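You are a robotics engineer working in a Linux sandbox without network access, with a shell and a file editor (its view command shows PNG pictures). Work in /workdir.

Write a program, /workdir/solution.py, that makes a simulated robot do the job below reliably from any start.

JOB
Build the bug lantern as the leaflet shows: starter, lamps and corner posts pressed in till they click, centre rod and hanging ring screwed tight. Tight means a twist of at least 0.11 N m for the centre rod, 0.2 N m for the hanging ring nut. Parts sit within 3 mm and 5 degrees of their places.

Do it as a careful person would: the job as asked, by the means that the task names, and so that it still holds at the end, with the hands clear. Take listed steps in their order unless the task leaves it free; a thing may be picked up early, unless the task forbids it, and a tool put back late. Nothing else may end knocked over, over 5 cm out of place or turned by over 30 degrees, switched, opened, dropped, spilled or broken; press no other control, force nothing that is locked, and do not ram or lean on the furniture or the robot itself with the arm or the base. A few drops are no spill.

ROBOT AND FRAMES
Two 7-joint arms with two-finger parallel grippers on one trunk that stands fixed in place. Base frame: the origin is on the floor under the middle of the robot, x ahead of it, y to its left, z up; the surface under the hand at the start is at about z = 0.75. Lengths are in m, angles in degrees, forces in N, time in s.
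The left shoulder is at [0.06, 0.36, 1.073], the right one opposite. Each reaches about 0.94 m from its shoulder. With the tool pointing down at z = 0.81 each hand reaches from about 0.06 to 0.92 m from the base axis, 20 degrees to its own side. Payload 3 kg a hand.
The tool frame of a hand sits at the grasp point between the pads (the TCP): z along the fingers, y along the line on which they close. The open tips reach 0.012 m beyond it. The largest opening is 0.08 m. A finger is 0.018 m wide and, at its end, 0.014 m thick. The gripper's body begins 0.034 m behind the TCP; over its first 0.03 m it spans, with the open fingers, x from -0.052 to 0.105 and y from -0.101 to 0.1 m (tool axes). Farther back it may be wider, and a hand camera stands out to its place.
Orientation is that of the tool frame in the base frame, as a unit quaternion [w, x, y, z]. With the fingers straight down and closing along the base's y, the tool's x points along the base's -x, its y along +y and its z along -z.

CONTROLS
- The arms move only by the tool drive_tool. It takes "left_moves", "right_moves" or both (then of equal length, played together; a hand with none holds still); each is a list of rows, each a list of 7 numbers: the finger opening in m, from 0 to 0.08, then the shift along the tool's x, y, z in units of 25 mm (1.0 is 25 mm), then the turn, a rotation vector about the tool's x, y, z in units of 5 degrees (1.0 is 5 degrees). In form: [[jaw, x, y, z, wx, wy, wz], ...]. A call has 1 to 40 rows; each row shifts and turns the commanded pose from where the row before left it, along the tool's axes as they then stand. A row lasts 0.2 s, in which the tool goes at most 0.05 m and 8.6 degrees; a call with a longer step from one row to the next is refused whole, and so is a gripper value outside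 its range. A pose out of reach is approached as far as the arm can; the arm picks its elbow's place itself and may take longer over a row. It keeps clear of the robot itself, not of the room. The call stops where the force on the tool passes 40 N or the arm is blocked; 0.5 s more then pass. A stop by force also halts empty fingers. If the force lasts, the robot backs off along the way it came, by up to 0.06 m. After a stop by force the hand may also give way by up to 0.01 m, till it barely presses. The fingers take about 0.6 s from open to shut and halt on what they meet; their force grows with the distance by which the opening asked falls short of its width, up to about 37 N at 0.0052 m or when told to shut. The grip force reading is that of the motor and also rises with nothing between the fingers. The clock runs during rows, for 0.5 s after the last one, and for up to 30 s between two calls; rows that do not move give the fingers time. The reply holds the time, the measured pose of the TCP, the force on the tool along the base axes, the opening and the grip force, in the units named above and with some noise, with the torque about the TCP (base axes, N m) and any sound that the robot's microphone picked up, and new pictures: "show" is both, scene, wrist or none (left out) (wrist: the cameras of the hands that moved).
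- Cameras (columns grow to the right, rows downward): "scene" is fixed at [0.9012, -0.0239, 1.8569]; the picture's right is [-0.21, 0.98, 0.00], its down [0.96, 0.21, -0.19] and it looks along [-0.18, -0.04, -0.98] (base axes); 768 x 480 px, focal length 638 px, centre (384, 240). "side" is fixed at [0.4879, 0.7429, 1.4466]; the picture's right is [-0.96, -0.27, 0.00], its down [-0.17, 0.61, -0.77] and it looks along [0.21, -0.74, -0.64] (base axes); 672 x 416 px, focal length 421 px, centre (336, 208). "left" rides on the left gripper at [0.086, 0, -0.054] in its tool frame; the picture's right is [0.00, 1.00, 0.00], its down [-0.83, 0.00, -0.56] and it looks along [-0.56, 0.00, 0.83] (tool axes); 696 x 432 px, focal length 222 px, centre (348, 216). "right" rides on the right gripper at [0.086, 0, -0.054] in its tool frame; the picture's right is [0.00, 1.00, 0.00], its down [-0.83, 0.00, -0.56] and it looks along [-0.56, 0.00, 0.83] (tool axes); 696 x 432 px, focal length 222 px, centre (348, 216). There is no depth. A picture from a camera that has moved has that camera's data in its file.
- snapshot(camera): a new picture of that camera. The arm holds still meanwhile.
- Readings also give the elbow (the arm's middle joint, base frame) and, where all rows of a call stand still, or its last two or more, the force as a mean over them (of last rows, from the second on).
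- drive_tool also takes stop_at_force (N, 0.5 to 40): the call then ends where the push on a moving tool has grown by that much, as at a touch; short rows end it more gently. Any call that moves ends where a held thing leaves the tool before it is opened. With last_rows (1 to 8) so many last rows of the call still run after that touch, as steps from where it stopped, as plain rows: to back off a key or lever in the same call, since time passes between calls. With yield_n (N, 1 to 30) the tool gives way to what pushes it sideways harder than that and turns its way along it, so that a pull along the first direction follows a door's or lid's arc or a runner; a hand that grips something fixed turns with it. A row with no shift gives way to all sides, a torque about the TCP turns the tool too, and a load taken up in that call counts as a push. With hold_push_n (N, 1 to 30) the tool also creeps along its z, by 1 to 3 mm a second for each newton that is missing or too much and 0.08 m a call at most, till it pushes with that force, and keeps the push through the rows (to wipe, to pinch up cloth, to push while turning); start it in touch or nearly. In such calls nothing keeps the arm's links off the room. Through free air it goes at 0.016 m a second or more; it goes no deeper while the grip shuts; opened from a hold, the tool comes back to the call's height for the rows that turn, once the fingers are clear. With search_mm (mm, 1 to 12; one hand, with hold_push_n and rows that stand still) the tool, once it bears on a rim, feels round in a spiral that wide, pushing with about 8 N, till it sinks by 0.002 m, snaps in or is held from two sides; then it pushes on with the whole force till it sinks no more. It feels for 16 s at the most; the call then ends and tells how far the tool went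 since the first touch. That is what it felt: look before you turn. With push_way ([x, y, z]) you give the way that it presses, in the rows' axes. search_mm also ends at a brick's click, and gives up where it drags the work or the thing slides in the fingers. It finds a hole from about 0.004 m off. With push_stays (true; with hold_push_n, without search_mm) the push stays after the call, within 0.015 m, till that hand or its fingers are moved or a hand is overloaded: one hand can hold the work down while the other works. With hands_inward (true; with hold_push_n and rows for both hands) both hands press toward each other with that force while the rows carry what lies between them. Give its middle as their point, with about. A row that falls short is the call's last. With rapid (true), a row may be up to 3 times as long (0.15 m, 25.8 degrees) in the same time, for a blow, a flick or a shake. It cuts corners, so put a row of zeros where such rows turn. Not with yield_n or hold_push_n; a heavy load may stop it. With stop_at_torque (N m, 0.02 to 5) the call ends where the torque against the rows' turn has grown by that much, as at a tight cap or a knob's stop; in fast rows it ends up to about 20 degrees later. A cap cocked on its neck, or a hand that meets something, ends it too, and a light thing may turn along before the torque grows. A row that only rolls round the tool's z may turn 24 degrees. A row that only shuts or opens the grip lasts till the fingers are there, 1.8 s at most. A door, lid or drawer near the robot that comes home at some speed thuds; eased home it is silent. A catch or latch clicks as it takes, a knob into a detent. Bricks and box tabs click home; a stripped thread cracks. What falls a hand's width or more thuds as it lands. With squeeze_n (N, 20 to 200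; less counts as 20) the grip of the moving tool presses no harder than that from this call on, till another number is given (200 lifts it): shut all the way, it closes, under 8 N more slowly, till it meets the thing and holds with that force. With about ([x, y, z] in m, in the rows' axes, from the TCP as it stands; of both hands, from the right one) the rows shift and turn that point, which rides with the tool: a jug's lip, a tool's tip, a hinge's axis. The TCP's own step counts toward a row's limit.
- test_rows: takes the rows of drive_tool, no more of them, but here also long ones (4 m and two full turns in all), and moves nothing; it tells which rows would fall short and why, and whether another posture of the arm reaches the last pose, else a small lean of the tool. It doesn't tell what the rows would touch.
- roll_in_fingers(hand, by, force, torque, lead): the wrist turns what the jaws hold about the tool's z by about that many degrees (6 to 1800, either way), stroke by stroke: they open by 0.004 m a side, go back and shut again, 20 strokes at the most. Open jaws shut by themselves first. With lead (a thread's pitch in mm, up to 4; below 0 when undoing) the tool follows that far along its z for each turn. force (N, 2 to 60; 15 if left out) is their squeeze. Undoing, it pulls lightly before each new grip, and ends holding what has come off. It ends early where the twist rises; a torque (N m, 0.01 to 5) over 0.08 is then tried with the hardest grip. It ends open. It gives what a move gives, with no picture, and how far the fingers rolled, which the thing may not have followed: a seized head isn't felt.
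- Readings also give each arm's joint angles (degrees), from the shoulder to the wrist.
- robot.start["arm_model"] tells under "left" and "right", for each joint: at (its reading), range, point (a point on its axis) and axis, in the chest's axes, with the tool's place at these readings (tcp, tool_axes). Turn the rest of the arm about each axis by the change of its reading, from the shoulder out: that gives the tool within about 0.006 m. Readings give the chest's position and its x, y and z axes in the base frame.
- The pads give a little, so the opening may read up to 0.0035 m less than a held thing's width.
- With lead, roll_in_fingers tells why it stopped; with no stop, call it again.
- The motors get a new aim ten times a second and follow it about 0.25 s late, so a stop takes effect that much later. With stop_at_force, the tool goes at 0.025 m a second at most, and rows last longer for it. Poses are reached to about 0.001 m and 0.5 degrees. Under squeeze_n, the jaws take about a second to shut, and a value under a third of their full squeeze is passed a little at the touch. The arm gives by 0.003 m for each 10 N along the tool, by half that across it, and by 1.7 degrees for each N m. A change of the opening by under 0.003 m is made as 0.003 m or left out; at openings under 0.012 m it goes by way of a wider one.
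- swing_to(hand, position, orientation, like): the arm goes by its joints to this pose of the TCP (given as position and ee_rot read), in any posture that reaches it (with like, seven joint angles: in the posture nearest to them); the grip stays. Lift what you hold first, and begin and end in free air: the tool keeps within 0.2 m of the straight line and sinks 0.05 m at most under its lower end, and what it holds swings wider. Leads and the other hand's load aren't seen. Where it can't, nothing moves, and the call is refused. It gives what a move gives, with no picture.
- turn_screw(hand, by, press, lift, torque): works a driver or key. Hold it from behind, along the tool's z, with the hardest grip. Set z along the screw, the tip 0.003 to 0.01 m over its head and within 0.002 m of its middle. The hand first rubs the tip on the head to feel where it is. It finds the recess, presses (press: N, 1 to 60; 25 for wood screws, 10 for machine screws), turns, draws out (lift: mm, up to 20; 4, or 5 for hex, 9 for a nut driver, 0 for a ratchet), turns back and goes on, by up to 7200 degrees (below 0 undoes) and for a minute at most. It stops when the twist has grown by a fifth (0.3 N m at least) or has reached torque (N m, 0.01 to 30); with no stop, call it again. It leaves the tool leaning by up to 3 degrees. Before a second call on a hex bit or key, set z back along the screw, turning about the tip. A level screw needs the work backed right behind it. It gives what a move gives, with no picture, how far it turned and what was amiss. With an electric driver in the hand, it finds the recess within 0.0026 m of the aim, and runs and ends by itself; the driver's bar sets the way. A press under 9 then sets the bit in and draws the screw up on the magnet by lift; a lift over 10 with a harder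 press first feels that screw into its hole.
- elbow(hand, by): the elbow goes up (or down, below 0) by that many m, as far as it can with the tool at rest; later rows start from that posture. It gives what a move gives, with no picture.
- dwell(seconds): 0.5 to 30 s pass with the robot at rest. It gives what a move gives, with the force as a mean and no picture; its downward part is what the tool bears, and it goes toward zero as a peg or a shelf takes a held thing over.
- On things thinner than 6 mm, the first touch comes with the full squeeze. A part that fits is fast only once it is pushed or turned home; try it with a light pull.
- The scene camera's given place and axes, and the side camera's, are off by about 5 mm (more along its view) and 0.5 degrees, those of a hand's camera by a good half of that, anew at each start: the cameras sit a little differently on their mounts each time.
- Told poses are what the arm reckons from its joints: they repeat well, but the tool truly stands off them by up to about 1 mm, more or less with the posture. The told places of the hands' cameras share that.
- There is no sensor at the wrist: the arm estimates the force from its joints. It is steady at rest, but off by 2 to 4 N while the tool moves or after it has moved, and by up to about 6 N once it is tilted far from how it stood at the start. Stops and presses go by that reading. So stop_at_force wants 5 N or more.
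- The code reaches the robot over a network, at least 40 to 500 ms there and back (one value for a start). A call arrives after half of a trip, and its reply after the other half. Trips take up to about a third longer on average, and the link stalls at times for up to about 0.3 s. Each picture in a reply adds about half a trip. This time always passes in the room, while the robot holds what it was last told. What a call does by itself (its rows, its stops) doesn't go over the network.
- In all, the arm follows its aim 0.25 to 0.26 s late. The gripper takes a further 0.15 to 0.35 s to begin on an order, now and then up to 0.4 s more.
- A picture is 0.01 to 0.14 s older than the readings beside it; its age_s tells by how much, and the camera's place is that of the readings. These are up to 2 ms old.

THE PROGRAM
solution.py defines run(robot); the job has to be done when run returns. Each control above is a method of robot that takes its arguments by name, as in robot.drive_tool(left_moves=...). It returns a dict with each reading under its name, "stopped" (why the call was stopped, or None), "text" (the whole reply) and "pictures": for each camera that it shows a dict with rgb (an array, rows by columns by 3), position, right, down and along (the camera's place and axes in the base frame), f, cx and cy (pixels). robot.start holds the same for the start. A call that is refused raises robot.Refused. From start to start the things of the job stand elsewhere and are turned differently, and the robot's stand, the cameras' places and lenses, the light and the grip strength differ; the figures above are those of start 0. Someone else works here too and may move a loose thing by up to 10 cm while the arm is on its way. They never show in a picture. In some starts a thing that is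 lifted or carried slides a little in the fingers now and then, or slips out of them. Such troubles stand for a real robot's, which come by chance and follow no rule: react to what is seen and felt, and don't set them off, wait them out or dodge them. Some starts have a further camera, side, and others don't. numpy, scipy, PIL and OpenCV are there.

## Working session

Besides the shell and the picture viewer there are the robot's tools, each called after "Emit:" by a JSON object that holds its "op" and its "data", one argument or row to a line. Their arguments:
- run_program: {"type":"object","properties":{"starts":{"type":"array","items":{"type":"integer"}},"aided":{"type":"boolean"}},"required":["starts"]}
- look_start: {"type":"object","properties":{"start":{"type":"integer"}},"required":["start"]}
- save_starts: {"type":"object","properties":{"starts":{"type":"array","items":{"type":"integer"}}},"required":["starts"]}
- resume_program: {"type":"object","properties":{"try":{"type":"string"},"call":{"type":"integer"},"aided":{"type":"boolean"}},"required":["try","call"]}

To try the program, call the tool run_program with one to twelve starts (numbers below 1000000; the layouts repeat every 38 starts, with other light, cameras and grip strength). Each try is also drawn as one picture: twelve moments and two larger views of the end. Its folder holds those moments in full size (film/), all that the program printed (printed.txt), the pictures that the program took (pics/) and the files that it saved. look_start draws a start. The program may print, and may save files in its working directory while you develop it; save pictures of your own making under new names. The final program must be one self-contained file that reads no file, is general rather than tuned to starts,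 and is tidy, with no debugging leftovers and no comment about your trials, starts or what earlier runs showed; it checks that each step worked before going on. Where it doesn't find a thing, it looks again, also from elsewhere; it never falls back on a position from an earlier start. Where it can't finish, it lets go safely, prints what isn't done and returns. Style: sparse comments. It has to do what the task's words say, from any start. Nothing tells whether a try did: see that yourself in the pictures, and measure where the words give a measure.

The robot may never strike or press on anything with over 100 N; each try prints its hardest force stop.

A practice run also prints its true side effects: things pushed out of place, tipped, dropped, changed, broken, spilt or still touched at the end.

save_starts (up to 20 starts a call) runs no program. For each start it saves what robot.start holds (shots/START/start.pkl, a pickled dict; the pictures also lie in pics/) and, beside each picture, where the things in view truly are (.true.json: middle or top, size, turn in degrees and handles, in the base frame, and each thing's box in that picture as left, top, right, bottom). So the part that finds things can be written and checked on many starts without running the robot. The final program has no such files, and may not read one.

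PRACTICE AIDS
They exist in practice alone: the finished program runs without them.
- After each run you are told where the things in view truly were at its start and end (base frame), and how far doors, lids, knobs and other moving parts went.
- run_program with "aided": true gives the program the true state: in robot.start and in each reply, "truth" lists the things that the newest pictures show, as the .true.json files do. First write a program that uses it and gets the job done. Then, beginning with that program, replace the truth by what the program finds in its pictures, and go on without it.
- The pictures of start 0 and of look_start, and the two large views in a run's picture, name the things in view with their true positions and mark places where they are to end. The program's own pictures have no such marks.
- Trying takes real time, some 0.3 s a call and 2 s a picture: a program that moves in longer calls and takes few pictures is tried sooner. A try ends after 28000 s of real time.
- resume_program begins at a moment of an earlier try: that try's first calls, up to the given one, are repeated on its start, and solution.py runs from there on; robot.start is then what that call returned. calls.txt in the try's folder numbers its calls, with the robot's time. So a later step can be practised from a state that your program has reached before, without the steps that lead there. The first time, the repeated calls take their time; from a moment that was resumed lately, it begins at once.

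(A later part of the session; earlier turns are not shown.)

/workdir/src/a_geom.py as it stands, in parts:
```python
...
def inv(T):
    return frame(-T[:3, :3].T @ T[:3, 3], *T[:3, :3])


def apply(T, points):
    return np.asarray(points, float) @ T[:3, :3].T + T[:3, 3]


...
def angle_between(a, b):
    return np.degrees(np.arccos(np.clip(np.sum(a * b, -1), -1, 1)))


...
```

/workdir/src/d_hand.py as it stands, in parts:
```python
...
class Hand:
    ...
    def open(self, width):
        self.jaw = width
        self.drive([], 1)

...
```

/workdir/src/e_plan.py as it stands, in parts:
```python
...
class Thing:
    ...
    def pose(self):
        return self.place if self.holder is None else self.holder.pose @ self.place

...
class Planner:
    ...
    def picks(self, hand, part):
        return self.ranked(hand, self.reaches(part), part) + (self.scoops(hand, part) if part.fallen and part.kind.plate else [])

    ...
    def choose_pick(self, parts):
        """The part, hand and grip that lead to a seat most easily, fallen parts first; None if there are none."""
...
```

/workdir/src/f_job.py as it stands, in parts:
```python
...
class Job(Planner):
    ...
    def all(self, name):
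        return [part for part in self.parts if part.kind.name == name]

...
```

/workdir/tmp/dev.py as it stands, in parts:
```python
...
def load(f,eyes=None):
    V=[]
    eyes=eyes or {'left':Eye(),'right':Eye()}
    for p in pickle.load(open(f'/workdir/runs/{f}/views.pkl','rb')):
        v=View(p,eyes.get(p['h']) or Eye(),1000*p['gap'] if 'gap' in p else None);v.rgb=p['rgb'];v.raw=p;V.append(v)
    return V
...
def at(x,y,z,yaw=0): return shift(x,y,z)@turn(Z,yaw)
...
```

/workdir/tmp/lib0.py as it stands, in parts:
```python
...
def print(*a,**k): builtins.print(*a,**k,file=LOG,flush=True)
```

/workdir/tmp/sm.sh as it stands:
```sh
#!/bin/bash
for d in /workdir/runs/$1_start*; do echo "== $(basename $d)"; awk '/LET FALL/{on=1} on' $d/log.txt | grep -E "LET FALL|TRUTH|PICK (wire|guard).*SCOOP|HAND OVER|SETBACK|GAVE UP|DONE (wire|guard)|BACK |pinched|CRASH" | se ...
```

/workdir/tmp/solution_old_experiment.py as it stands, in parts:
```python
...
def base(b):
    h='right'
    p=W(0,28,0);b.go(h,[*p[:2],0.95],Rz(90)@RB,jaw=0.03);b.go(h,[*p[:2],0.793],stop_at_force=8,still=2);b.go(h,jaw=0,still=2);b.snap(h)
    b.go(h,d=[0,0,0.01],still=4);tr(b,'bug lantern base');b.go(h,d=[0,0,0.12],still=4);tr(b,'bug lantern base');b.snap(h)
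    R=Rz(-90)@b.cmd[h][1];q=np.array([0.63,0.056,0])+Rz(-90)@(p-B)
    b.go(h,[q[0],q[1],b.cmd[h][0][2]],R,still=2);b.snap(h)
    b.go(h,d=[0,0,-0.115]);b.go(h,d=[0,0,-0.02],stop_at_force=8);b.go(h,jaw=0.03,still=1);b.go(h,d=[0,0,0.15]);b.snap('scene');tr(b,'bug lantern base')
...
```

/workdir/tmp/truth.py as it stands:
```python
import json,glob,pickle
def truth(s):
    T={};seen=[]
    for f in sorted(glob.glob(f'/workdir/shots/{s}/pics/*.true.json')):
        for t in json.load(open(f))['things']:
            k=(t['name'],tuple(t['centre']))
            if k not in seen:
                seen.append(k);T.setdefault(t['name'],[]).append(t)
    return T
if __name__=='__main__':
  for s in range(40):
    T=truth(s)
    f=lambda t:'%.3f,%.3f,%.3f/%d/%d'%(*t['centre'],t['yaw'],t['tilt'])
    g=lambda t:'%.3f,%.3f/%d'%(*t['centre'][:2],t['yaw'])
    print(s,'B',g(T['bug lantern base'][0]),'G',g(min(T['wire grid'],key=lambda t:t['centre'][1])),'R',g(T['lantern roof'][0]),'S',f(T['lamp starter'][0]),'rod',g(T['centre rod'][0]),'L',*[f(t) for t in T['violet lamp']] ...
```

```bash
cd /workdir; sed -n 331,670p src/f_job.py
```

```text
            raise Setback(f'the jaws missed the {name}')
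        self.failed.pop()
        self.take(hand, part, grip, hand.pose if grip.path else goal)

    def hand_over(self, giver, grip, pose):
        taker, part, back = self.other(giver), giver.part, shift(0, 0, -90)
        note('HAND OVER', part.kind.name, giver.name, grip_text(grip), brief(pose))  # dev
        self.travel(giver, pose @ giver.grip.tool)
        self.sight(giver, [self.look(giver)])
        taker.jaw, path = 80, self.route(taker, part.pose @ grip.tool @ back, 15)
        self.failed.append((taker, pose @ grip.tool))
        if path is None:
            raise Setback(f'the {taker.name} hand has no free way')
        taker.move(*path, still=2)
        self.sight(giver, [self.look(giver), self.look(taker)])
        goal = part.pose @ grip.tool
        if not apart_on(part.kind, giver.grip, grip):
            raise Setback(f'the {part.kind.name} has shifted in the fingers')
        taker.open(grip.opening)
        taker.move(goal @ shift(0, 0, -35))
        if taker.move(goal, stop_at_force=10) or not self.shut_on(taker, grip):
            taker.open(grip.opening)
            taker.move(goal @ back)
            raise Setback(f'the {taker.name} hand missed the {part.kind.name}')
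        self.failed.pop()
        self.take(taker, part, grip, goal)
        taker.source, giver.part = giver.source, None
        giver.open(giver.grip.opening)
        giver.move(giver.pose @ back)
        self.park(giver)

    def drag(self, hand, part, grip):
        goal = grip.at(part.pose)
        stages = dragged(goal, grip.drag)
        hand.open(grip.opening)
        hand.move(above(goal, 45 if grip.path else 20))
        if not grip.path:
            hand.lower(goal, 12, 0)
            pressing = above(hand.pose, -BEARING)
            hand.move(pressing, *[T @ pressing for T in stages], stride=5)
            hand.move(shift(-30 * unit(hand.pose[:2, 2]), 70) @ hand.pose)
        elif hand.lower(goal, 0, 2.5, 8) < 2.5:
            hand.move(part.pose @ grip.path[-1], stop_at_force=12)
            hand.move(shift(-4 * unit(np.array(grip.drag))) @ hand.pose)
            hand.lift(70)
        else:
            hand.lift(70)
            self.failed.append((hand, goal))
        part.put(stages[-1] @ part.pose)
        note('DRAGGED', np.round(grip.drag), versus(part.kind, part.pose))  # dev
        self.require(part)

    def let_go(self, hand, holder=None):
        hand.part.put(hand.part.pose, holder)
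        hand.part = None
        hand.open(hand.grip.release)

    def lay_down(self, hand):
        """Moves the held part to a resting place from which it is easier to take."""
        part = hand.part
        hand.lift(max(0, 30 + self.floor(part, hand.source) - self.floor(part, part.pose)))
        self.sight(hand, [self.look(hand)])
        pose = self.laying(hand)
        if pose is None:
            self.failed.clear()
            raise Setback(f'there is no place to lay the {part.kind.name}')
        goal = pose @ hand.grip.tool
        note('LAY', part.kind.name, brief(pose))  # dev
        self.travel(hand, above(goal, 25))
        self.sight(hand, [self.look(hand)])
        goal = pose @ hand.grip.tool
        hand.move(above(goal, 12))
        hand.lower(goal, 0, 3)
        self.let_go(hand)
        part.put(self.grounded(part, pose, 100, 30))
        hand.open(hand.grip.opening)
        hand.lift(60)
        self.require(part)

    # ------------------------------------------------------------ fitting

    def line_up(self, hand, watcher, placing):
        """Brings the held part just over its seat. Returns the tool's pose for letting go."""
        part = hand.part
        for _ in range(3):
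            self.measure(hand, watcher, placing.holder)
            goal = above(placing.holder.pose @ placing.seat, placing.early) @ inv(part.place)
            if not self.placings(hand, part, [hand.grip], placing.holder, [placing.seat])[0]:
                raise Setback(f'the {part.kind.name} has shifted in the fingers')
            sideways, angle = np.linalg.norm((goal - hand.pose)[:2, 3]), apart(goal, hand.pose)[1]
            note('  line up', (goal - hand.pose)[:3, 3], round(angle, 1))  # dev
            over = above(goal, part.kind.depth + 8 - placing.early)
            hand.move(over, still=2)
            if max(apart(over, hand.pose)) > 3:
                self.failed.append((hand, goal))
                raise Setback(f'the seat of the {part.kind.name} is out of reach')
            if sideways < 2.5 and angle < 2:
                break
        return goal

    @staticmethod
    def enter(hand, goal, placing, fastening):
        """Lowers the held part into its seat and makes it fast there. Returns whether that worked."""
        part, clicks, idle = hand.part, hand.clicks, hand.force
        beyond, slack = 0 if placing.early else 3, 5 if fastening == 'press' else min(2.7, 0.55 * part.kind.depth)
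        short = hand.lower(goal, beyond, slack)
        note('  lowered', round(short, 1))  # dev
        if short > slack and hand.clicks == clicks:
            hand.feel()
            short = hand.lower(above(hand.pose, (goal - hand.pose)[2, 3]), beyond, slack)
            note('  felt', round(short, 1), (hand.pose - goal)[:2, 3])  # dev
        if short > slack:
            return False
        if fastening == 'press':
            hand.press(clicks, idle)
            note('  pressed', hand.clicks - clicks)  # dev
            return hand.clicks > clicks or hand.tug()
        if fastening == 'screw':
            hand.move(*[spun(above(hand.pose, -1), part.pose[:3, 3], Z, -a) for a in np.linspace(0, FIRST_TURN, 13)])
        return True

    def turn_over(self, hand):
        """Takes the held part's other end to be its foot."""
        hand.part.place = hand.taken = hand.part.place @ hand.part.kind.turns[-1]
        hand.grip = replace(hand.grip, tool=inv(hand.taken))
        self.failed.clear()

    def insert(self, hand, placing):
        part, kind, holder = hand.part, hand.part.kind, placing.holder
        fastening = kind.fastening if holder is self.base else 'loose'
        end = placing.seat @ turn(Z, -FIRST_TURN * (fastening == 'screw'))
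        goals = [holder.pose @ seat @ inv(part.place) for seat in (placing.seat, end)]
        log_placing(self, hand, placing)  # dev
        self.travel(hand, above(goals[0], kind.depth + 20))
        watcher = self.watcher(hand, goals) if holder is self.base else None
        for attempt in range(3):
            goal = self.line_up(hand, watcher, placing)
            if self.enter(hand, goal, placing, fastening):
                break
            hand.lift(max(8, (goal - hand.pose)[2, 3] + kind.depth + 8))
        else:
            self.failed.append((hand, goal))
            if kind.shape is POST and part.tumbled:
                self.turn_over(hand)
            raise Setback(f'the {kind.name} does not go in')
        self.let_go(hand, holder)
        part.place, part.turned, part.twists = end, FIRST_TURN, ()
        hand.lift(45)
        if self.showing(part, [self.look(h) for h in (hand, watcher) if h]) < CREDIT:
            self.look_again(part)
        part.done = part.holder is self.base and fastening != 'screw'
        note('DONE' if part.holder is self.base else 'BACK', kind.name)  # dev

    def centre_on(self, hand, part):
        """Looks at the lantern from the opposite side as well, so that the camera's errors cancel out."""
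        first = self.base.pose
        hand.roll(STROKE)
        self.confirm(part, [self.look(hand)])
        hand.roll(-STROKE)
        note('  two sides', (first - self.base.pose)[:3, 3])  # dev
        self.base.put(shift((first - self.base.pose)[:3, 3] / 2) @ self.base.pose)

    def run_down(self, hand, part):
        """Turns the held part stroke by stroke until it is nearly home."""
        while True:
            angle = min(STROKE, FREE_RUN - part.turned)
            part.turned += angle
            hand.roll(angle)
            if part.turned >= FREE_RUN:
                return
            part.put(part.pose, self.base)
            hand.open(16 if part.kind.shape is ROD else 44)
            hand.drive([np.r_[0, 0, PITCH * STROKE / 360, 0, 0, 0]])
            hand.roll(-STROKE)
            hand.open(0)
            part.put(part.pose, hand)

    @staticmethod
    def snug(hand, part, span):
        """Turns the held part on in small steps. The twist is what the torque drops by as the jaws open."""
        for _ in range(int(span / NUDGE)):
            hand.open(0)
            part.turned += NUDGE
            hand.move(spun(hand.pose, hand.pose[:3, 3], Z, -NUDGE), still=2)
            held = hand.torque[2]
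            hand.open(hand.grip.release)
            part.twists += (held - hand.torque[2],)
            note('  TWIST', part.turned, round(part.twists[-1], 2), dev_turns())  # dev
            if part.tight:
                part.done = True
                return

    def tighten(self, part):
        """Screws a started part on. The rod's tip is too thin for the last turn, so that is done at its hub."""
        running, (top, hub, *_) = part.turned < FREE_RUN, part.kind.spots
        if running:
            spot, leans, span = top, [0], STROKE
        elif part.kind.shape is ROD:
            spot, leans, span = hub, [45, -45, 52, -52], 3 * NUDGE
        else:
            spot, leans, span = top, [0], 6 * NUDGE
        hand, grip = self.wrench(part, spot, leans, span)
        self.park(self.other(hand))
        self.approach(hand, part, grip)
        if running:
            self.centre_on(hand, part)
        self.seize(hand, part, grip)
        try:
            if running:
                self.run_down(hand, part)
            else:
                self.snug(hand, part, span)
        finally:
            self.let_go(hand, self.base)
            part.place = above(part.kind.seats[0], -min(THREAD, PITCH * part.turned / 360)) @ turn(Z, yaw_of(part.place))
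            hand.lift(45)

    def draw_in_base(self):
        """Slides the base to the near end of the gap between the trays, where both hands reach all of it."""
        middle = (self.rack.pose[:3, 3] + self.tray.pose[:3, 3]) / 2
        pose = self.base.pose
        goal = shift(middle[0] - 55, middle[1], pose[2, 3]) @ turn(Z, 90 * round(yaw_of(pose) / 90))
        ways = [(hand, g) for hand in self.hands if np.linalg.norm((goal - pose)[:2, 3]) > 20 for g in self.picks(hand, self.base)]
        if not ways:
            return
        hand, grip = min(ways, key=lambda way: way[1].cost)
        self.approach(hand, self.base, grip)
        self.seize(hand, self.base, grip)
        end = goal @ inv(self.base.place)
        try:
            hand.move(shift((hand.pose - end)[0, 3], 0, 0) @ end, end, stride=12)
        finally:
            self.let_go(hand)
            self.base.put(self.grounded(self.base, self.base.pose))
            hand.lift(60)
        self.confirm(self.base, [self.look(hand)])

    def put_in(self, hand, holder):
        """Sets the held part into the base or the rack. Returns whether there was a way to."""
        placing, = self.placings(hand, hand.part, [hand.grip], holder)
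        if placing:
            self.insert(hand, placing)
        return bool(placing)

    def carry_on(self, hand):
        """Fits the held part, or moves it on to where it is easier to take."""
        if not self.put_in(hand, self.base):
            meeting = self.meeting(hand)
            if meeting:
                self.hand_over(hand, *meeting)
            elif not self.put_in(hand, self.rack):
                self.lay_down(hand)

    def advance(self, name):
        """Takes the next step toward fitting the parts of this name."""
        parts = [part for part in self.all(name) if not part.done]
        for hand in self.hands:
            if hand.part:
                return self.carry_on(hand)
        if parts[0].holder is self.base:
            return self.tighten(parts[0])
        if not any(part.known for part in parts):
            self.require(parts[0])
        way = self.choose_pick([part for part in parts if part.known])
        if way is None:
            self.failed.clear()
            for part in [part for part in parts if part.holder is None] or parts[:1]:
                self.look_again(part)
            raise Setback(f'there is no way to take the {name}')
        part, hand, grip = way
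        self.approach(hand, part, grip)
        (self.drag if grip.drag else self.seize)(hand, part, grip)

    def take_stock(self):
        """After a setback: looks for what has left the fingers."""
        for hand in self.hands:
            hand.drive([], 2)
            part = hand.part
            if part and hand.gap < 1.2:
                part.put(part.pose)
                hand.part, part.fallen = None, True
                hand.open(30)
                self.require(part)

    def persist(self, step, done=lambda: True, setbacks=14):
        for _ in range(40):
            try:
                if self.shaken:
                    self.take_stock()
                    self.shaken = False
                step()
                if done():
                    return
            except (Setback, self.robot.Refused) as setback:
                note(f'SETBACK: {setback}')  # dev
                self.shaken, setbacks = True, setbacks - (4 if isinstance(setback, Missing) else 1)
                if setbacks <= 0:
                    raise
        raise Setback('a step does not come to an end')

    def build(self):
        self.persist(self.survey, setbacks=6)
        self.persist(self.draw_in_base)
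        for hand in self.hands:
            self.persist(lambda: self.tune(hand))
        for name, count in STEPS.items():
            self.persist(self.draw_in_base)
            for left in reversed(range(count)):
                self.persist(lambda: self.advance(name), lambda: sum(not part.done for part in self.all(name)) <= left)

    def withdraw(self):
        for hand in self.hands:
            with contextlib.suppress(Setback, self.robot.Refused):
                if hand.part and not self.put_in(hand, self.rack):
                    self.lay_down(hand)
            with contextlib.suppress(Setback, self.robot.Refused):
                if hand.part:
                    hand.lower(above(hand.pose, TABLE + 15 - hand.pose[2, 3]), 0, 3)
                    self.let_go(hand)
                self.park(hand)


def run(robot):
    job = Job(robot)
    try:
        job.build()
    except (Setback, robot.Refused) as setback:
        undone = [part.kind.name for part in job.parts if not part.done]
        print(f'Stopped: {setback}. Not fitted: {", ".join(undone)}.')
    job.withdraw()
```

```bash
cd /workdir; cat src/y_drop.py; cat tmp/t113.py; ls tmp/states | grep ^24_ | tr '\n' ' '; cat tmp/drop5.py; tmp/sm.sh 024 | cut -c1-170 | head -120
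```

```text
# ================================================================ practice: parts are let fall on purpose
def which_start(robot):
    for n in range(40):
        d = pickle.load(open(f'/workdir/shots/{n}/start.pkl', 'rb'))
        if all(np.allclose(d[k], robot.start[k], atol=2e-4) for k in ('left_position', 'right_position')) and np.allclose(d['pictures']['scene']['position'], robot.start['pictures']['scene']['position'], atol=1e-4):
            return n


def save_state(job, tag):
    holders = job.things + job.hands
    start = {k: v for k, v in job.robot.start.items() if k in ('arm_model', 'chest position', 'chest axes')}
    pickle.dump(dict(start=start, things=[(t.place, t.holder and holders.index(t.holder), t.done, t.turned, t.fallen) for t in job.things], middle=job.middle, call=SPY.n,
                     cams=[(h.camera.mount, h.camera.wood, h.jaw) for h in job.hands]), open(f'/workdir/tmp/states/{tag}.pkl', 'wb'))
    note('STATE', tag, 'call', SPY.n)


def load_job(robot, tag):
    global LOG, DUMP, SPY
    LOG, DUMP = open('log.txt', 'w'), open('views.pkl', 'wb')
    S = pickle.load(open(f'/workdir/tmp/states/{tag}.pkl', 'rb'))
    SPY = Spy(robot)
    SPY.start = {**S['start'], **robot.start}
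    job = Job(SPY)
    holders = job.things + job.hands
    for t, (t.place, h, t.done, t.turned, t.fallen) in zip(job.things, S['things']):
        t.holder = None if h is None else holders[h]
    for h, (h.camera.mount, h.camera.wood, h.jaw) in zip(job.hands, S['cams']):
        pass
    job.middle = S['middle']
    return job


def let_fall(job, hand, rng):
    part, poses = hand.part, [above(hand.pose, 44), above(hand.pose, 88)]
    side, spin = rng.normal(size=2) * 9, rng.normal(size=3) * [1.5, 3, 2]
    for k in range(3):
        poses.append(shift(side, 22) @ poses[-1] @ turn(spin))
    rows = hand.scaled(hand.rows(poses, 49))
    for row in list(rows.values())[0][rng.integers(1, 3):]:
        row[0] = min(0.08, hand.gap / 1000 + 0.03)
    hand.read(job.robot.drive_tool(**rows))
    hand.open(0)
    note('LET FALL', part.kind.name)
exec(open('t54.py').read().split("if __name__")[0])
np.set_printoptions(precision=1)
run,t,name=sys.argv[1],float(sys.argv[2]),sys.argv[3]
R,i,J=job_at(run,t)
p=[p for p in J.all(name) if p.holder is None][0]; p.fallen=True
print(J.rack.pose[:3,3],p.pose[:3,3])
pts=skin_of(J.bodies(p));allp=skin_of(J.bodies())
h=J.hands[0]
for rim,length,span in rims(p.kind.shape,p.pose):
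    print('RIM',rim[:3,3],100*rim[:3,2])
    if rim[2,2]>0.15: continue
    for first,last in ((40,0),(33,0),(30,0)):
      for along in np.linspace(-1,1,9)*(length/2-4):
        edge=rim@shift(along,0,0)
        if edge[2,3]<TABLE+16: continue
        path,op=scoop(edge,span,7,first,True)
        out=[]
        for spin in HALVES:
            P=np.array([T@spin for T in path])[[0,1,3,5,7]]
            q,miss=h.arm.solve(P)
            balls=h.arm.knuckles(q); links=np.minimum(cKDTree(pts).query(balls)[0],balls[...,2]-TABLE).min(1)-LINK
            out.append('miss %s links %.0f room %s'%(miss.round(),links.min(),np.round([room(pts,T,80) for T in P])))
        print(first,'%3.0f'%along,'head',np.round(headroom(path[0],80)),*out)
24_16_grid0.pkl 24_16_grid1.pkl 24_17_grid1.pkl 24_17_panel0.pkl 24_18_grid0.pkl 24_18_grid1.pkl 24_18_panel1.pkl 24_18_panel2.pkl 24_19_grid1.pkl 24_19_panel0.pkl 24_20_grid0.pkl 24_20_panel1.pkl 24_20_panel2.pkl 24_22_grid0.pkl 24_22_grid1.pkl 24_22_panel1.pkl 24_22_panel2.pkl 24_24_grid0.pkl 24_24_grid1.pkl 24_24_panel1.pkl 24_25_grid1.pkl 24_25_panel0.pkl 24_26_grid0.pkl 24_26_grid1.pkl 24_26_panel1.pkl 24_28_grid0.pkl 24_28_panel1.pkl 24_30_grid0.pkl 24_30_panel1.pkl 24_31_grid1.pkl 24_31_panel0.pkl 24_31_panel3.pkl exec(open('/workdir/src/y_drop.py').read())
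CAP = 1000


def topple(job, hand, rng):
    part, side = hand.part, rng.choice([-1, -1, 1])
    hand.move(above(hand.pose, 22))
    hand.move(shift(rng.uniform(-6, 6), side * rng.uniform(0, 6), rng.uniform(0, 8)) @ spun(hand.pose, hand.pose[:3, 3] - 100 * Z, X, -side * rng.uniform(6, 14)) @ turn(rng.normal(size=3) * [0, 2, 2]))
    rows = hand.scaled(hand.rows([above(hand.pose, 8), above(hand.pose, 50), above(hand.pose, 90)], 49))
    for row in list(rows.values())[0]:
        row[0] = 0.03
    hand.read(job.robot.drive_tool(**rows))
    note('LET FALL', part.kind.name)


def run(robot):
    global LOG, DUMP, SPY
    LOG, DUMP = open('log.txt', 'w'), None
    n = which_start(robot)
    SPY = Spy(robot)
    job = Job(SPY)
    rng = np.random.default_rng(n + 5000)

    def fall(name, k):
        job.persist(lambda: job.advance(name), lambda: any(h.part for h in job.hands), 4)
        hand, = [h for h in job.hands if h.part]
        part = hand.part
        if abs(hand.source[2, 2]) < 0.999:
            return
        topple(job, hand, rng)
        part.put(part.pose)
        hand.part, part.fallen = None, True
        job.require(part)
        hand.drive([], 1)
        save_state(job, f'24_{n}_{name.split()[-1]}{k}')
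        note('TRUTH', [(t['centre'], t['tilt']) for t in SPY.truth if t['name'] == name and t['tilt'] > 5], part.holder and 'in slot')
    try:
        job.persist(job.survey, setbacks=6)
        job.persist(job.draw_in_base)
        job.persist(lambda: job.tune(job.hands[0]))
        for name in ('wire grid', 'guard panel'):
            for k in range(STEPS[name]):
                todo = [p for p in job.all(name) if not p.done]
                try:
                    if todo and all(p.holder for p in todo) and (k > 0 or (n + len(todo) // 2) % 2):
                        fall(name, k)
                    if todo:
                        job.persist(lambda: job.advance(name), lambda: any(p.holder is job.base for p in todo), 4)
                except (Setback, robot.Refused) as e:
                    note('GAVE UP', name, e)
                    job.withdraw()
                    for p in job.all(name):
                        p.done = p.done or p.holder is None
                    job.shaken = False
        job.withdraw()
        note('FINISHED')
    except Exception:
        note('CRASH', traceback.format_exc())
== 024_start16
124 
 FALL grid; 664 274 817 24;171 L -13.7 -0 103.5 c22.0 o18 lean 14;231 pinched 4.7;316 !grid does not go in;393 !grid does not go in;420 !grid has shifted in the fingers;4
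 FALL grid;;636 L 0 0 98. c12.7 o18 lean 0;657 pinched 3.4;739 !grid does not go in;812 !grid does not go in;861 !grid has shifted in the fingers;912 BACK grid;1007 CRASH
== 024_start17
164 
 FALL grid; 705 232 767 105;214 !noway;247 !noway;280 !noway;313 !noway;313 GAVE UP;345 
 FALL panel; 673 473 803 21;410 DONE panel;410 L 43.6 0 102 c15.4 o18 lean 21;419 !panel otherwise;422 L -0 0 107.5 c21.4 o18 lean 14;428 !panel otherwise;431 L 31.1 0 10
== 024_start18
121 
 FALL grid; 67 152 78 60;147 L 13.7 0 103.5 c29.3 o26 lean 3;179 pinched 2.0;194 DONE grid;202 !rack had moved;217 
 FALL grid; 658 192 765 104;241 L 59.1 -7.1 63.7 drag 18 -2 0. c202.3 o14 lean 0;299 L 59.1 -7.1 48.7 drag 18 -2 0. c203.4 o14 lean 0;347 L -59.1 6.1 52.4 drag 18 -2 0. c
 FALL panel; 81 045 752 90 665 393 803 22;607 L -43.6 -0 102 c15.4 o18 lean 22;629 pinched 7.3;651 !missed;668 !rack had moved;671 L -0 -0 107.5 c27.1 o23 lean 30;695 pin
 FALL panel; 81 045 752 90 674 28 772 90;779 DONE panel;779 L -63.5 -0 14.7 c42.9 o23 lean 30;803 pinched 2.6;803 HAND OVER;843 DONE panel;
== 024_start19
151 
 FALL grid; in slot;204 DONE grid;222 
 FALL panel; 676 466 76 99;320 DONE panel;369 DONE panel;396 DONE panel;418 !noway;471 !noway;503 L 74.1 4.8 83.3 drag 27 0 0. c203 o9 lean 0;597 L 6.2 0 2 c33.7 o18 lean
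== 024_start20
115 
 FALL grid; 671 201 778 63;170 DONE grid;193 !noway;202 L -43 0 50. c48.0 o37 lean 38;210 !grid otherwise;212 L -58.8 11 31.4 drag 18 1 0. c67.0 o14 lean 0;274 L 48.5 0 5
 FALL panel; 676 483 814 30;416 L 0 0 102. c15.3 o18 lean 30;439 pinched 9.0;463 !missed;495 L 12.4 0 107.5 c25.6 o18 lean 45;515 pinched 11.4;537 !missed;572 !missed;616
 FALL panel; 679 595 764 104 686 618 763 103;726 DONE panel;747 !noway;779 !noway;811 !noway;842 !noway;842 GAVE UP;
== 024_start22
133 
 FALL grid; 723 137 816 20;182 L 0 -0 98. c12.9 o18 lean 9;206 pinched 2.1;224 DONE grid;232 !rack had moved;249 
 FALL grid; 757 14 766 105;320 !noway;354 !noway;385 !noway;417 !noway;417 GAVE UP;465 DONE panel;482 
 FALL panel; 738 212 774 72;507 L 49.8 0 106 c28.0 o26 lean 13;530 pinched 2.1;553 DONE panel;559 !rack had moved;575 
 FALL panel; 733 283 772 90;642 DONE panel;642 L -63.5 -0 14.7 c42.1 o23 lean 30;679 !missed;691 L -63.5 0 14.7 c42.5 o23 lean 30;719 pinched 2.7;719 HAND OVER;760 DONE p
== 024_start24
141 
 FALL grid; 671 151 781 59;168 L 13.7 0 102 c21.0 o18 lean 14;199 pinched 2.6;216 DONE grid;237 
 FALL grid; 664 298 799 27;290 !noway;323 !noway;357 !noway;390 !noway;390 GAVE UP;443 DONE panel;464 
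 FALL panel; 664 498 765 104;673 !missed;719 !panel otherwise;722 L -0 0 102. c12.8 o18 lean 0;744 pinched 2.6;768 DONE panel;810 DONE panel;810 L 58 -0 9.3 c39.0 o33 lea
== 024_start25
157 
 FALL grid; 687 336 798 30;205 !noway;236 !noway;268 !noway;299 !noway;299 GAVE UP;330 
 FALL panel; 666 569 759 98;472 DONE panel;502 DONE panel;608 !missed;697 !base was not where it had been;751 !base was not where it had been;787 DONE panel;809 !noway;92
== 024_start26
121 
 FALL grid; 672 103 781 60;146 R 9.1 0 102 c29 o18 lean 25;179 pinched 1.9;194 DONE grid;215 
 FALL grid; 679 132 766 105;245 R -59 7.9 63.4 drag 27 -0 0. c201.7 o14 lean 0;305 R -59 8.1 63.3 drag 18 -0 0. c201.5 o14 lean 0;398 !noway;429 !noway;460 !noway;492 !no
 FALL panel; 809 -004 752 90 662 439 766 106;607 DONE panel;636 DONE panel;636 L -0 0 2. c38.2 o20 lean 29;672 !missed;725 !noway;778 !noway;831 !noway;831 GAVE UP;
== 024_start28
128 
 FALL grid; 719 189 801 21;175 !noway;207 !noway;240 !noway;273 !noway;273 GAVE UP;312 !noway;367 !noway;422 !noway;478 !noway;478 GAVE UP;544 DONE panel;560 
 FALL panel; 713 288 802 26;613 DONE panel;642 DONE panel;642 L -0 0 102. c13.6 o18 lean 14;673 !panel had moved;683 L 43.6 0 107.5 c35 o23 lean 30;715 !missed;748 !noway
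== 024_start30
123 
 FALL grid; 668 287 8 24;171 !noway;202 !noway;234 !noway;266 !noway;266 GAVE UP;288 !noway;299 !noway;310 !noway;321 !noway;321 GAVE UP;356 DONE panel;373 
 FALL panel; 665 423 803 21;454 DONE panel;498 !missed;530 L 6.2 -0 102 c17.2 o18 lean 13;557 pinched 6.5;580 !missed;653 DONE panel;653 L 0 0 102. c13.6 o18 lean 9;685 !
== 024_start31
146 
 FALL grid; 684 285 798 30;191 !noway;222 !noway;252 !noway;283 !noway;283 GAVE UP;314 
 FALL panel; 677 424 803 22;368 !missed;400 DONE panel;436 !missed;482 !missed;514 L 0 -0 102. c13.7 o18 lean 24;538 pinched 6.8;560 !missed;592 L -12.4 0 102 c14.8 o18 l
 FALL panel; 678 43 806 9 809 049 752 90;930 !noway;958 !noway;987 !noway;1001 CRASH Traceback most recent call last:;
```

```bash
cd /workdir/tmp; cat dev.py | head -30; cat > t120.py <<'EOF'
import sys,pickle,glob,time
import numpy as np
src=''.join(l for f in sorted(glob.glob('/workdir/src/[a-f]_*.py')) for l in open(f) if not l.rstrip().endswith('# dev'))
import types
M=types.ModuleType('sol'); sys.modules['sol']=M
exec(compile(src,'sol','exec'),M.__dict__)
globals().update({k:v for k,v in M.__dict__.items() if not k.startswith('__')})
np.set_printoptions(precision=1,suppress=True,linewidth=170)
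class Rb: pass
def state(tag):
    S=pickle.load(open(f'/workdir/tmp/states/{tag}.pkl','rb'))
    n=int(tag.split('_')[1])
    r=Rb(); r.start={**pickle.load(open(f'/workdir/shots/{n}/start.pkl','rb')),**S['start']}; r.start.setdefault('stopped',None)
    job=Job(r); holders=job.things+job.hands
    for t,(t.place,h,t.done,t.turned,t.fallen) in zip(job.things,S['things']):
        t.holder=None if h is None else holders[h]
    job.middle=S['middle']
    return job
if __name__=='__main__':
  for tag in sys.argv[1:]:
    J=state(tag)
    name='wire grid' if 'grid' in tag else 'guard panel'
    R=inv(J.rack.pose)
    print('==',tag,'rack',J.rack.pose[:3,3],'base',J.base.pose[:3,3])
    for p in J.all(name):
        if p.known and p.holder is not J.base:
            T=R@p.pose
            print('  ',p.holder and p.holder.kind.name,'foot',T[:3,3],'top',apply(T,2*p.kind.shape.middle),'x',100*T[:3,0],'picks',[len(J.picks(h,p)) for h in J.hands])
    t=time.time();w=J.choose_pick([p for p in J.all(name) if p.known and not p.done])
    print('   ->',w and (w[0].holder and w[0].holder.kind.name,w[1].name,round(w[2].cost,1),bool(w[2].path),w[2].drag,round(angle_between(w[2].at(w[0].pose)[:3,2],-Z))),round(time.time()-t))
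EOF
OMP_NUM_THREADS=1 python3 t120.py 24_28_grid0 24_30_grid0 24_24_grid1 24_25_grid1 24_31_grid1 24_16_grid0 24_22_grid0 24_31_panel0 24_20_panel1 24_17_grid1 24_22_grid1
```

```text
import sys,pickle,glob,time,os
for _f in sorted(glob.glob(os.environ.get('SRC','/workdir/src')+'/[a-f]_*.py')): exec(compile(open(_f).read(),_f,'exec'))
np.set_printoptions(precision=2,suppress=True,linewidth=200)
class Eye:
    def __init__(s,t=(0,0,0),r=(0,0,0)): s.mount=MOUNT@twist(np.r_[t,r]);s.wood=None
def load(f,eyes=None):
    V=[]
    eyes=eyes or {'left':Eye(),'right':Eye()}
    for p in pickle.load(open(f'/workdir/runs/{f}/views.pkl','rb')):
        v=View(p,eyes.get(p['h']) or Eye(),1000*p['gap'] if 'gap' in p else None);v.rgb=p['rgb'];v.raw=p;V.append(v)
    return V
def E3(): return {'left':Eye([1.09,-0.14,5.56],[-0.015,0.305,-0.06]),'right':Eye([1.63,5.13,2.2],[-0.16,0.316,0.095])}
def overlay(v,bodies,others=[],size=700,pad=12,focus=None,blocked=True,gamma=0.65):
    P=[]
    for i,(s,T) in enumerate(bodies):
        e,st,w=outline(v,s,T,[b for j,b in enumerate(bodies) if j!=i]+others+(v.blockers if blocked else []),3000)
        if len(e): P.append(np.c_[v.project(apply(T,e[:,0])),w])
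    P=np.vstack(P) if P else np.array([[348,216,1.]])
    Q=P[:,:2] if focus is None else v.project(focus)
    c=(Q.min(0)+Q.max(0))/2;r=(Q.max(0)-Q.min(0)).max()/2+pad;k=size/2/r
    M=np.array([[k,0,size/2-k*c[0]],[0,k,size/2-k*c[1]]])
    im=cv2.warpAffine(v.rgb[:,:,::-1],M,(size,size),flags=cv2.INTER_CUBIC);im=(255*(im/255.)**gamma).astype(np.uint8)
    for x,y,w in P:
        q=M@[x,y,1];cv2.circle(im,(int(q[0]*8),int(q[1]*8)),9,(0,0,255) if w>0.9 else (255,0,255) if w>0.5 else (255,255,0),-1,cv2.LINE_AA,3)
    return im
def sheet(ims,cols=2,f='/workdir/tmp/a.jpg'):
    ims=list(ims)
    while len(ims)%cols: ims.append(ims[0]*0)
    cv2.imwrite(f,np.vstack([np.hstack(ims[i:i+cols]) for i in range(0,len(ims),cols)]),[1,90])
def at(x,y,z,yaw=0): return shift(x,y,z)@turn(Z,yaw)
== 24_28_grid0 rack [759.2 279.5 749.9] base [709.7  -7.6 749.4]
   None foot [ -40.2 -108.7    5. ] top [-40.7 -71.9  98. ] x [-100.     0.1   -0.6] picks [0, 0]
   rack foot [-42. -76.   4.] top [-42. -76. 104.] x [100.  -0.  -0.] picks [0, 0]
   -> None 5
== 24_30_grid0 rack [710.4 380.5 750.1] base [654.3  96.7 749.7]
   None foot [ -42.3 -114.5    5. ] top [-41.9 -72.4  95.7] x [-100.     0.     0.4] picks [0, 0]
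   rack foot [-42. -76.   4.] top [-42. -76. 104.] x [100.  -0.   0.] picks [0, 0]
   -> None 4
== 24_24_grid1 rack [709.8 337.8 751.1] base [658.   50.8 751.3]
   None foot [-45.  -64.    3.9] top [-45.3 -18.   92.7] x [-100.     0.1   -0.3] picks [0, 0]
   -> None 2
== 24_25_grid1 rack [709.9 380.9 750. ] base [648.8  96.8 750. ]
   None foot [-22.6 -69.5   4.9] top [-22.5 -19.3  91.4] x [-100.     0.     0.1] picks [0, 0]
   -> None 3
== 24_31_grid1 rack [710.4 329.  749.4] base [657.9  50.8 749.7]
   None foot [-26.1 -69.8   5.7] top [-26.7 -19.4  92.1] x [-100.    -0.2   -0.6] picks [0, 0]
   -> None 3
== 24_16_grid0 rack [710.5 380.6 750.2] base [655.1  99.1 749.8]
   None foot [ -42.7 -123.9   16.5] top [-38.  -82.3 107.3] x [-97.7 -17.2  12.9] picks [54, 0]
   rack foot [-42. -76.   4.] top [-42. -76. 104.] x [100.   0.  -0.] picks [0, 0]
   -> (None, 'left', np.float64(21.7), True, None, 14) 4
== 24_22_grid0 rack [759.6 280.9 750.3] base [701.8  -3.  749.8]
   None foot [ -41.7 -127.1   17.6] top [ -32.5 -159.6  111.7] x [99.6  3.6 -8.5] picks [456, 100]
   rack foot [-42. -76.   4.] top [-42. -76. 104.] x [100.   0.  -0.] picks [602, 142]
   -> (None, 'left', np.float64(12.5), True, None, 9) 6
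== 24_31_panel0 rack [710.4 328.7 749.5] base [657.9  50.8 749.7]
   rack foot [-42. -22.   4.] top [-42. -22. 108.] x [100.  -0.   0.] picks [182, 20]
   rack foot [-42.  28.   4.] top [-42.  28. 108.] x [100.  -0.   0.] picks [200, 0]
   rack foot [-42.  78.   4.] top [-42.  78. 108.] x [100.  -0.   0.] picks [28, 0]
   None foot [-33.4 113.6   5. ] top [-33.3  74.3 101.3] x [100.    0.3   0.1] picks [0, 0]
   -> ('rack', 'left', np.float64(3.6), False, None, 0) 3
== 24_20_panel1 rack [726.4 382.7 750.6] base [657.4  93.6 749.4]
   rack foot [-42.  28.   4.] top [-42.  28. 108.] x [100.   0.  -0.] picks [198, 0]
   rack foot [-42.  78.   4.] top [-42.  78. 108.] x [100.   0.  -0.] picks [0, 0]
   None foot [-51.1 127.2  17.8] top [-46.2  76.  108.2] x [99.9  2.8 -3.8] picks [308, 0]
   -> (None, 'left', np.float64(15.2), True, None, 30) 3
== 24_17_grid1 rack [709.7 380.2 750. ] base [657.5  97.1 749.8]
   None foot [  -9.8 -100.    29.2] top [  -0.  -196.2    3.8] x [-99.5  -9.4  -2.6] picks [0, 0]
   -> None 3
== 24_22_grid1 rack [778.1 293.2 750.4] base [701.3  -2.9 750. ]
   None foot [ -30.2 -103.3   28.1] top [ -26.3 -199.7    1.8] x [-99.9  -3.8  -1.1] picks [0, 0]
   -> None 3
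```

```bash
cd /workdir; python3 -c "import black" ; python3 -c "import pyflakes"; python3 -c "import pycodestyle"; for n in 120 125 130; do cat src/[a-f]_*.py | grep -v '# dev$' | awk -v n=$n 'length>n' | wc -l; done; grep -n '' src/[a-f]_*.py | grep -v '# dev$' | awk -F: '{l=$0; sub(/^[^:]*:[^:]*:/,"",l); if (length(l)>120) print $1":"$2": "length(l)}' | tr '\n' ' '; cat tmp/ed.py; cat src/z_dev.py | sed -n 95,150p
```

```text
66
38
24
src/b_shapes.py:110: 125 src/b_shapes.py:179: 126 src/b_shapes.py:216: 123 src/c_vision.py:13: 121 src/c_vision.py:34: 123 src/c_vision.py:48: 128 src/c_vision.py:179: 123 src/c_vision.py:229: 127 src/c_vision.py:242: 124 src/c_vision.py:272: 129 src/c_vision.py:289: 125 src/c_vision.py:291: 132 src/c_vision.py:294: 141 src/c_vision.py:296: 121 src/c_vision.py:306: 134 src/c_vision.py:379: 121 src/c_vision.py:401: 131 src/c_vision.py:412: 142 src/c_vision.py:416: 149 src/d_hand.py:61: 124 src/d_hand.py:85: 123 src/d_hand.py:164: 131 src/e_plan.py:38: 129 src/e_plan.py:83: 122 src/e_plan.py:99: 136 src/e_plan.py:136: 127 src/e_plan.py:172: 132 src/e_plan.py:191: 122 src/e_plan.py:205: 128 src/e_plan.py:207: 122 src/e_plan.py:237: 124 src/e_plan.py:255: 125 src/e_plan.py:271: 144 src/e_plan.py:274: 133 src/e_plan.py:275: 137 src/e_plan.py:277: 141 src/e_plan.py:294: 125 src/e_plan.py:303: 131 src/e_plan.py:323: 132 src/e_plan.py:328: 134 src/e_plan.py:348: 129 src/e_plan.py:364: 126 src/e_plan.py:365: 133 src/e_plan.py:383: 121 src/e_plan.py:391: 128 src/e_plan.py:397: 126 src/e_plan.py:406: 123 src/e_plan.py:410: 126 src/e_plan.py:434: 129 src/e_plan.py:441: 121 src/e_plan.py:444: 142 src/e_plan.py:449: 124 src/e_plan.py:456: 133 src/e_plan.py:475: 133 src/e_plan.py:480: 122 src/e_plan.py:487: 121 src/e_plan.py:504: 127 src/e_plan.py:511: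 122 src/f_job.py:61: 123 src/f_job.py:71: 121 src/f_job.py:78: 137 src/f_job.py:160: 134 src/f_job.py:256: 135 src/f_job.py:295: 124 src/f_job.py:545: 121 src/f_job.py:553: 131 s=F=None
def edit(f):
    global s,F
    if F: open(F,'w').write(s)
    F=f
    if f: s=open(f).read()
def sub(a,b):
    global s
    assert s.count(a)==1,(a,s.count(a))
    s=s.replace(a,b)
def between(a,b,t):
    global s
    i=s.index(a);j=s.index(b,i)
    s=s[:i]+t+s[j:]
                note('    REFUSED', name, e)
                raise
            s.truth, s.t = r.get('truth', s.truth), r.get('time_s', s.t)
            s.learn(r)
            if s.t > CAP:
                raise TimeoutError
            if name == 'snapshot':
                s.picture = r['pictures'][k['camera']]
            elif name == 'test_rows':
                note('    #%d test' % s.n, r['text'][:200])
            else:
                h = k.get('hand') or ('left' if 'left_moves' in k else 'right')
                opts = {a: b for a, b in k.items() if not a.endswith('moves') and a not in ('hand', 'position', 'orientation', 'like')}
                extra = {a: b for a, b in r.items() if a in ('heard', 'fingers rolled', 'strokes', 'stops so far', h + '_mean force') or (name == 'roll_in_fingers' and not a.startswith(('left', 'right', 'chest', 'tr', 'te', 'pi', 'ti')))}
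                note('    #%d' % s.n, h[0], name[:5], len(k.get(h + '_moves', [])), opts or '', 1000 * np.array(r[h + '_position']), 'q', np.array(r[h + '_joint angles']).round().astype(int),
                     'F', r[h + '_wrist_force'], 'T', r[h + '_torque'], 'gap %.1f/%.0f' % (1000 * r[h + '_finger_gap'], r[h + '_grasp_force']), (r['stopped'] or '')[:130], extra or '')
            return r
        return call


def dev_run(robot, only=None, files=True):
    global LOG, DUMP, SPY
    if files:
        LOG, DUMP = open('log.txt', 'w'), open('views.pkl', 'wb')
    SPY = Spy(robot)
    job = Job(SPY)
    persist, advance = job.persist, job.advance

    def skipping(step, done=lambda: True, setbacks=14):
        try:
            persist(step, done, setbacks)
        except StopIteration:
            pass

    def filtered(name):
        if only and not only(job, name):
            raise StopIteration
        advance(name)
    job.persist, job.advance = skipping, filtered
    try:
        try:
            job.build()
        except (Setback, robot.Refused) as e:
            note('GAVE UP', e)
        job.withdraw()
        note('FINISHED', [p.kind.name for p in job.parts if not p.done])
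    except Exception:
        note('CRASH', traceback.format_exc())
    return job


def run(robot):
    dev_run(robot)Traceback (most recent call last):
  File "<string>", line 1, in <module>
    import black
ModuleNotFoundError: No module named 'black'
Traceback (most recent call last):
  File "<string>", line 1, in <module>
    import pyflakes
ModuleNotFoundError: No module named 'pyflakes'
Traceback (most recent call last):
  File "<string>", line 1, in <module>
    import pycodestyle
ModuleNotFoundError: No module named 'pycodestyle'
```

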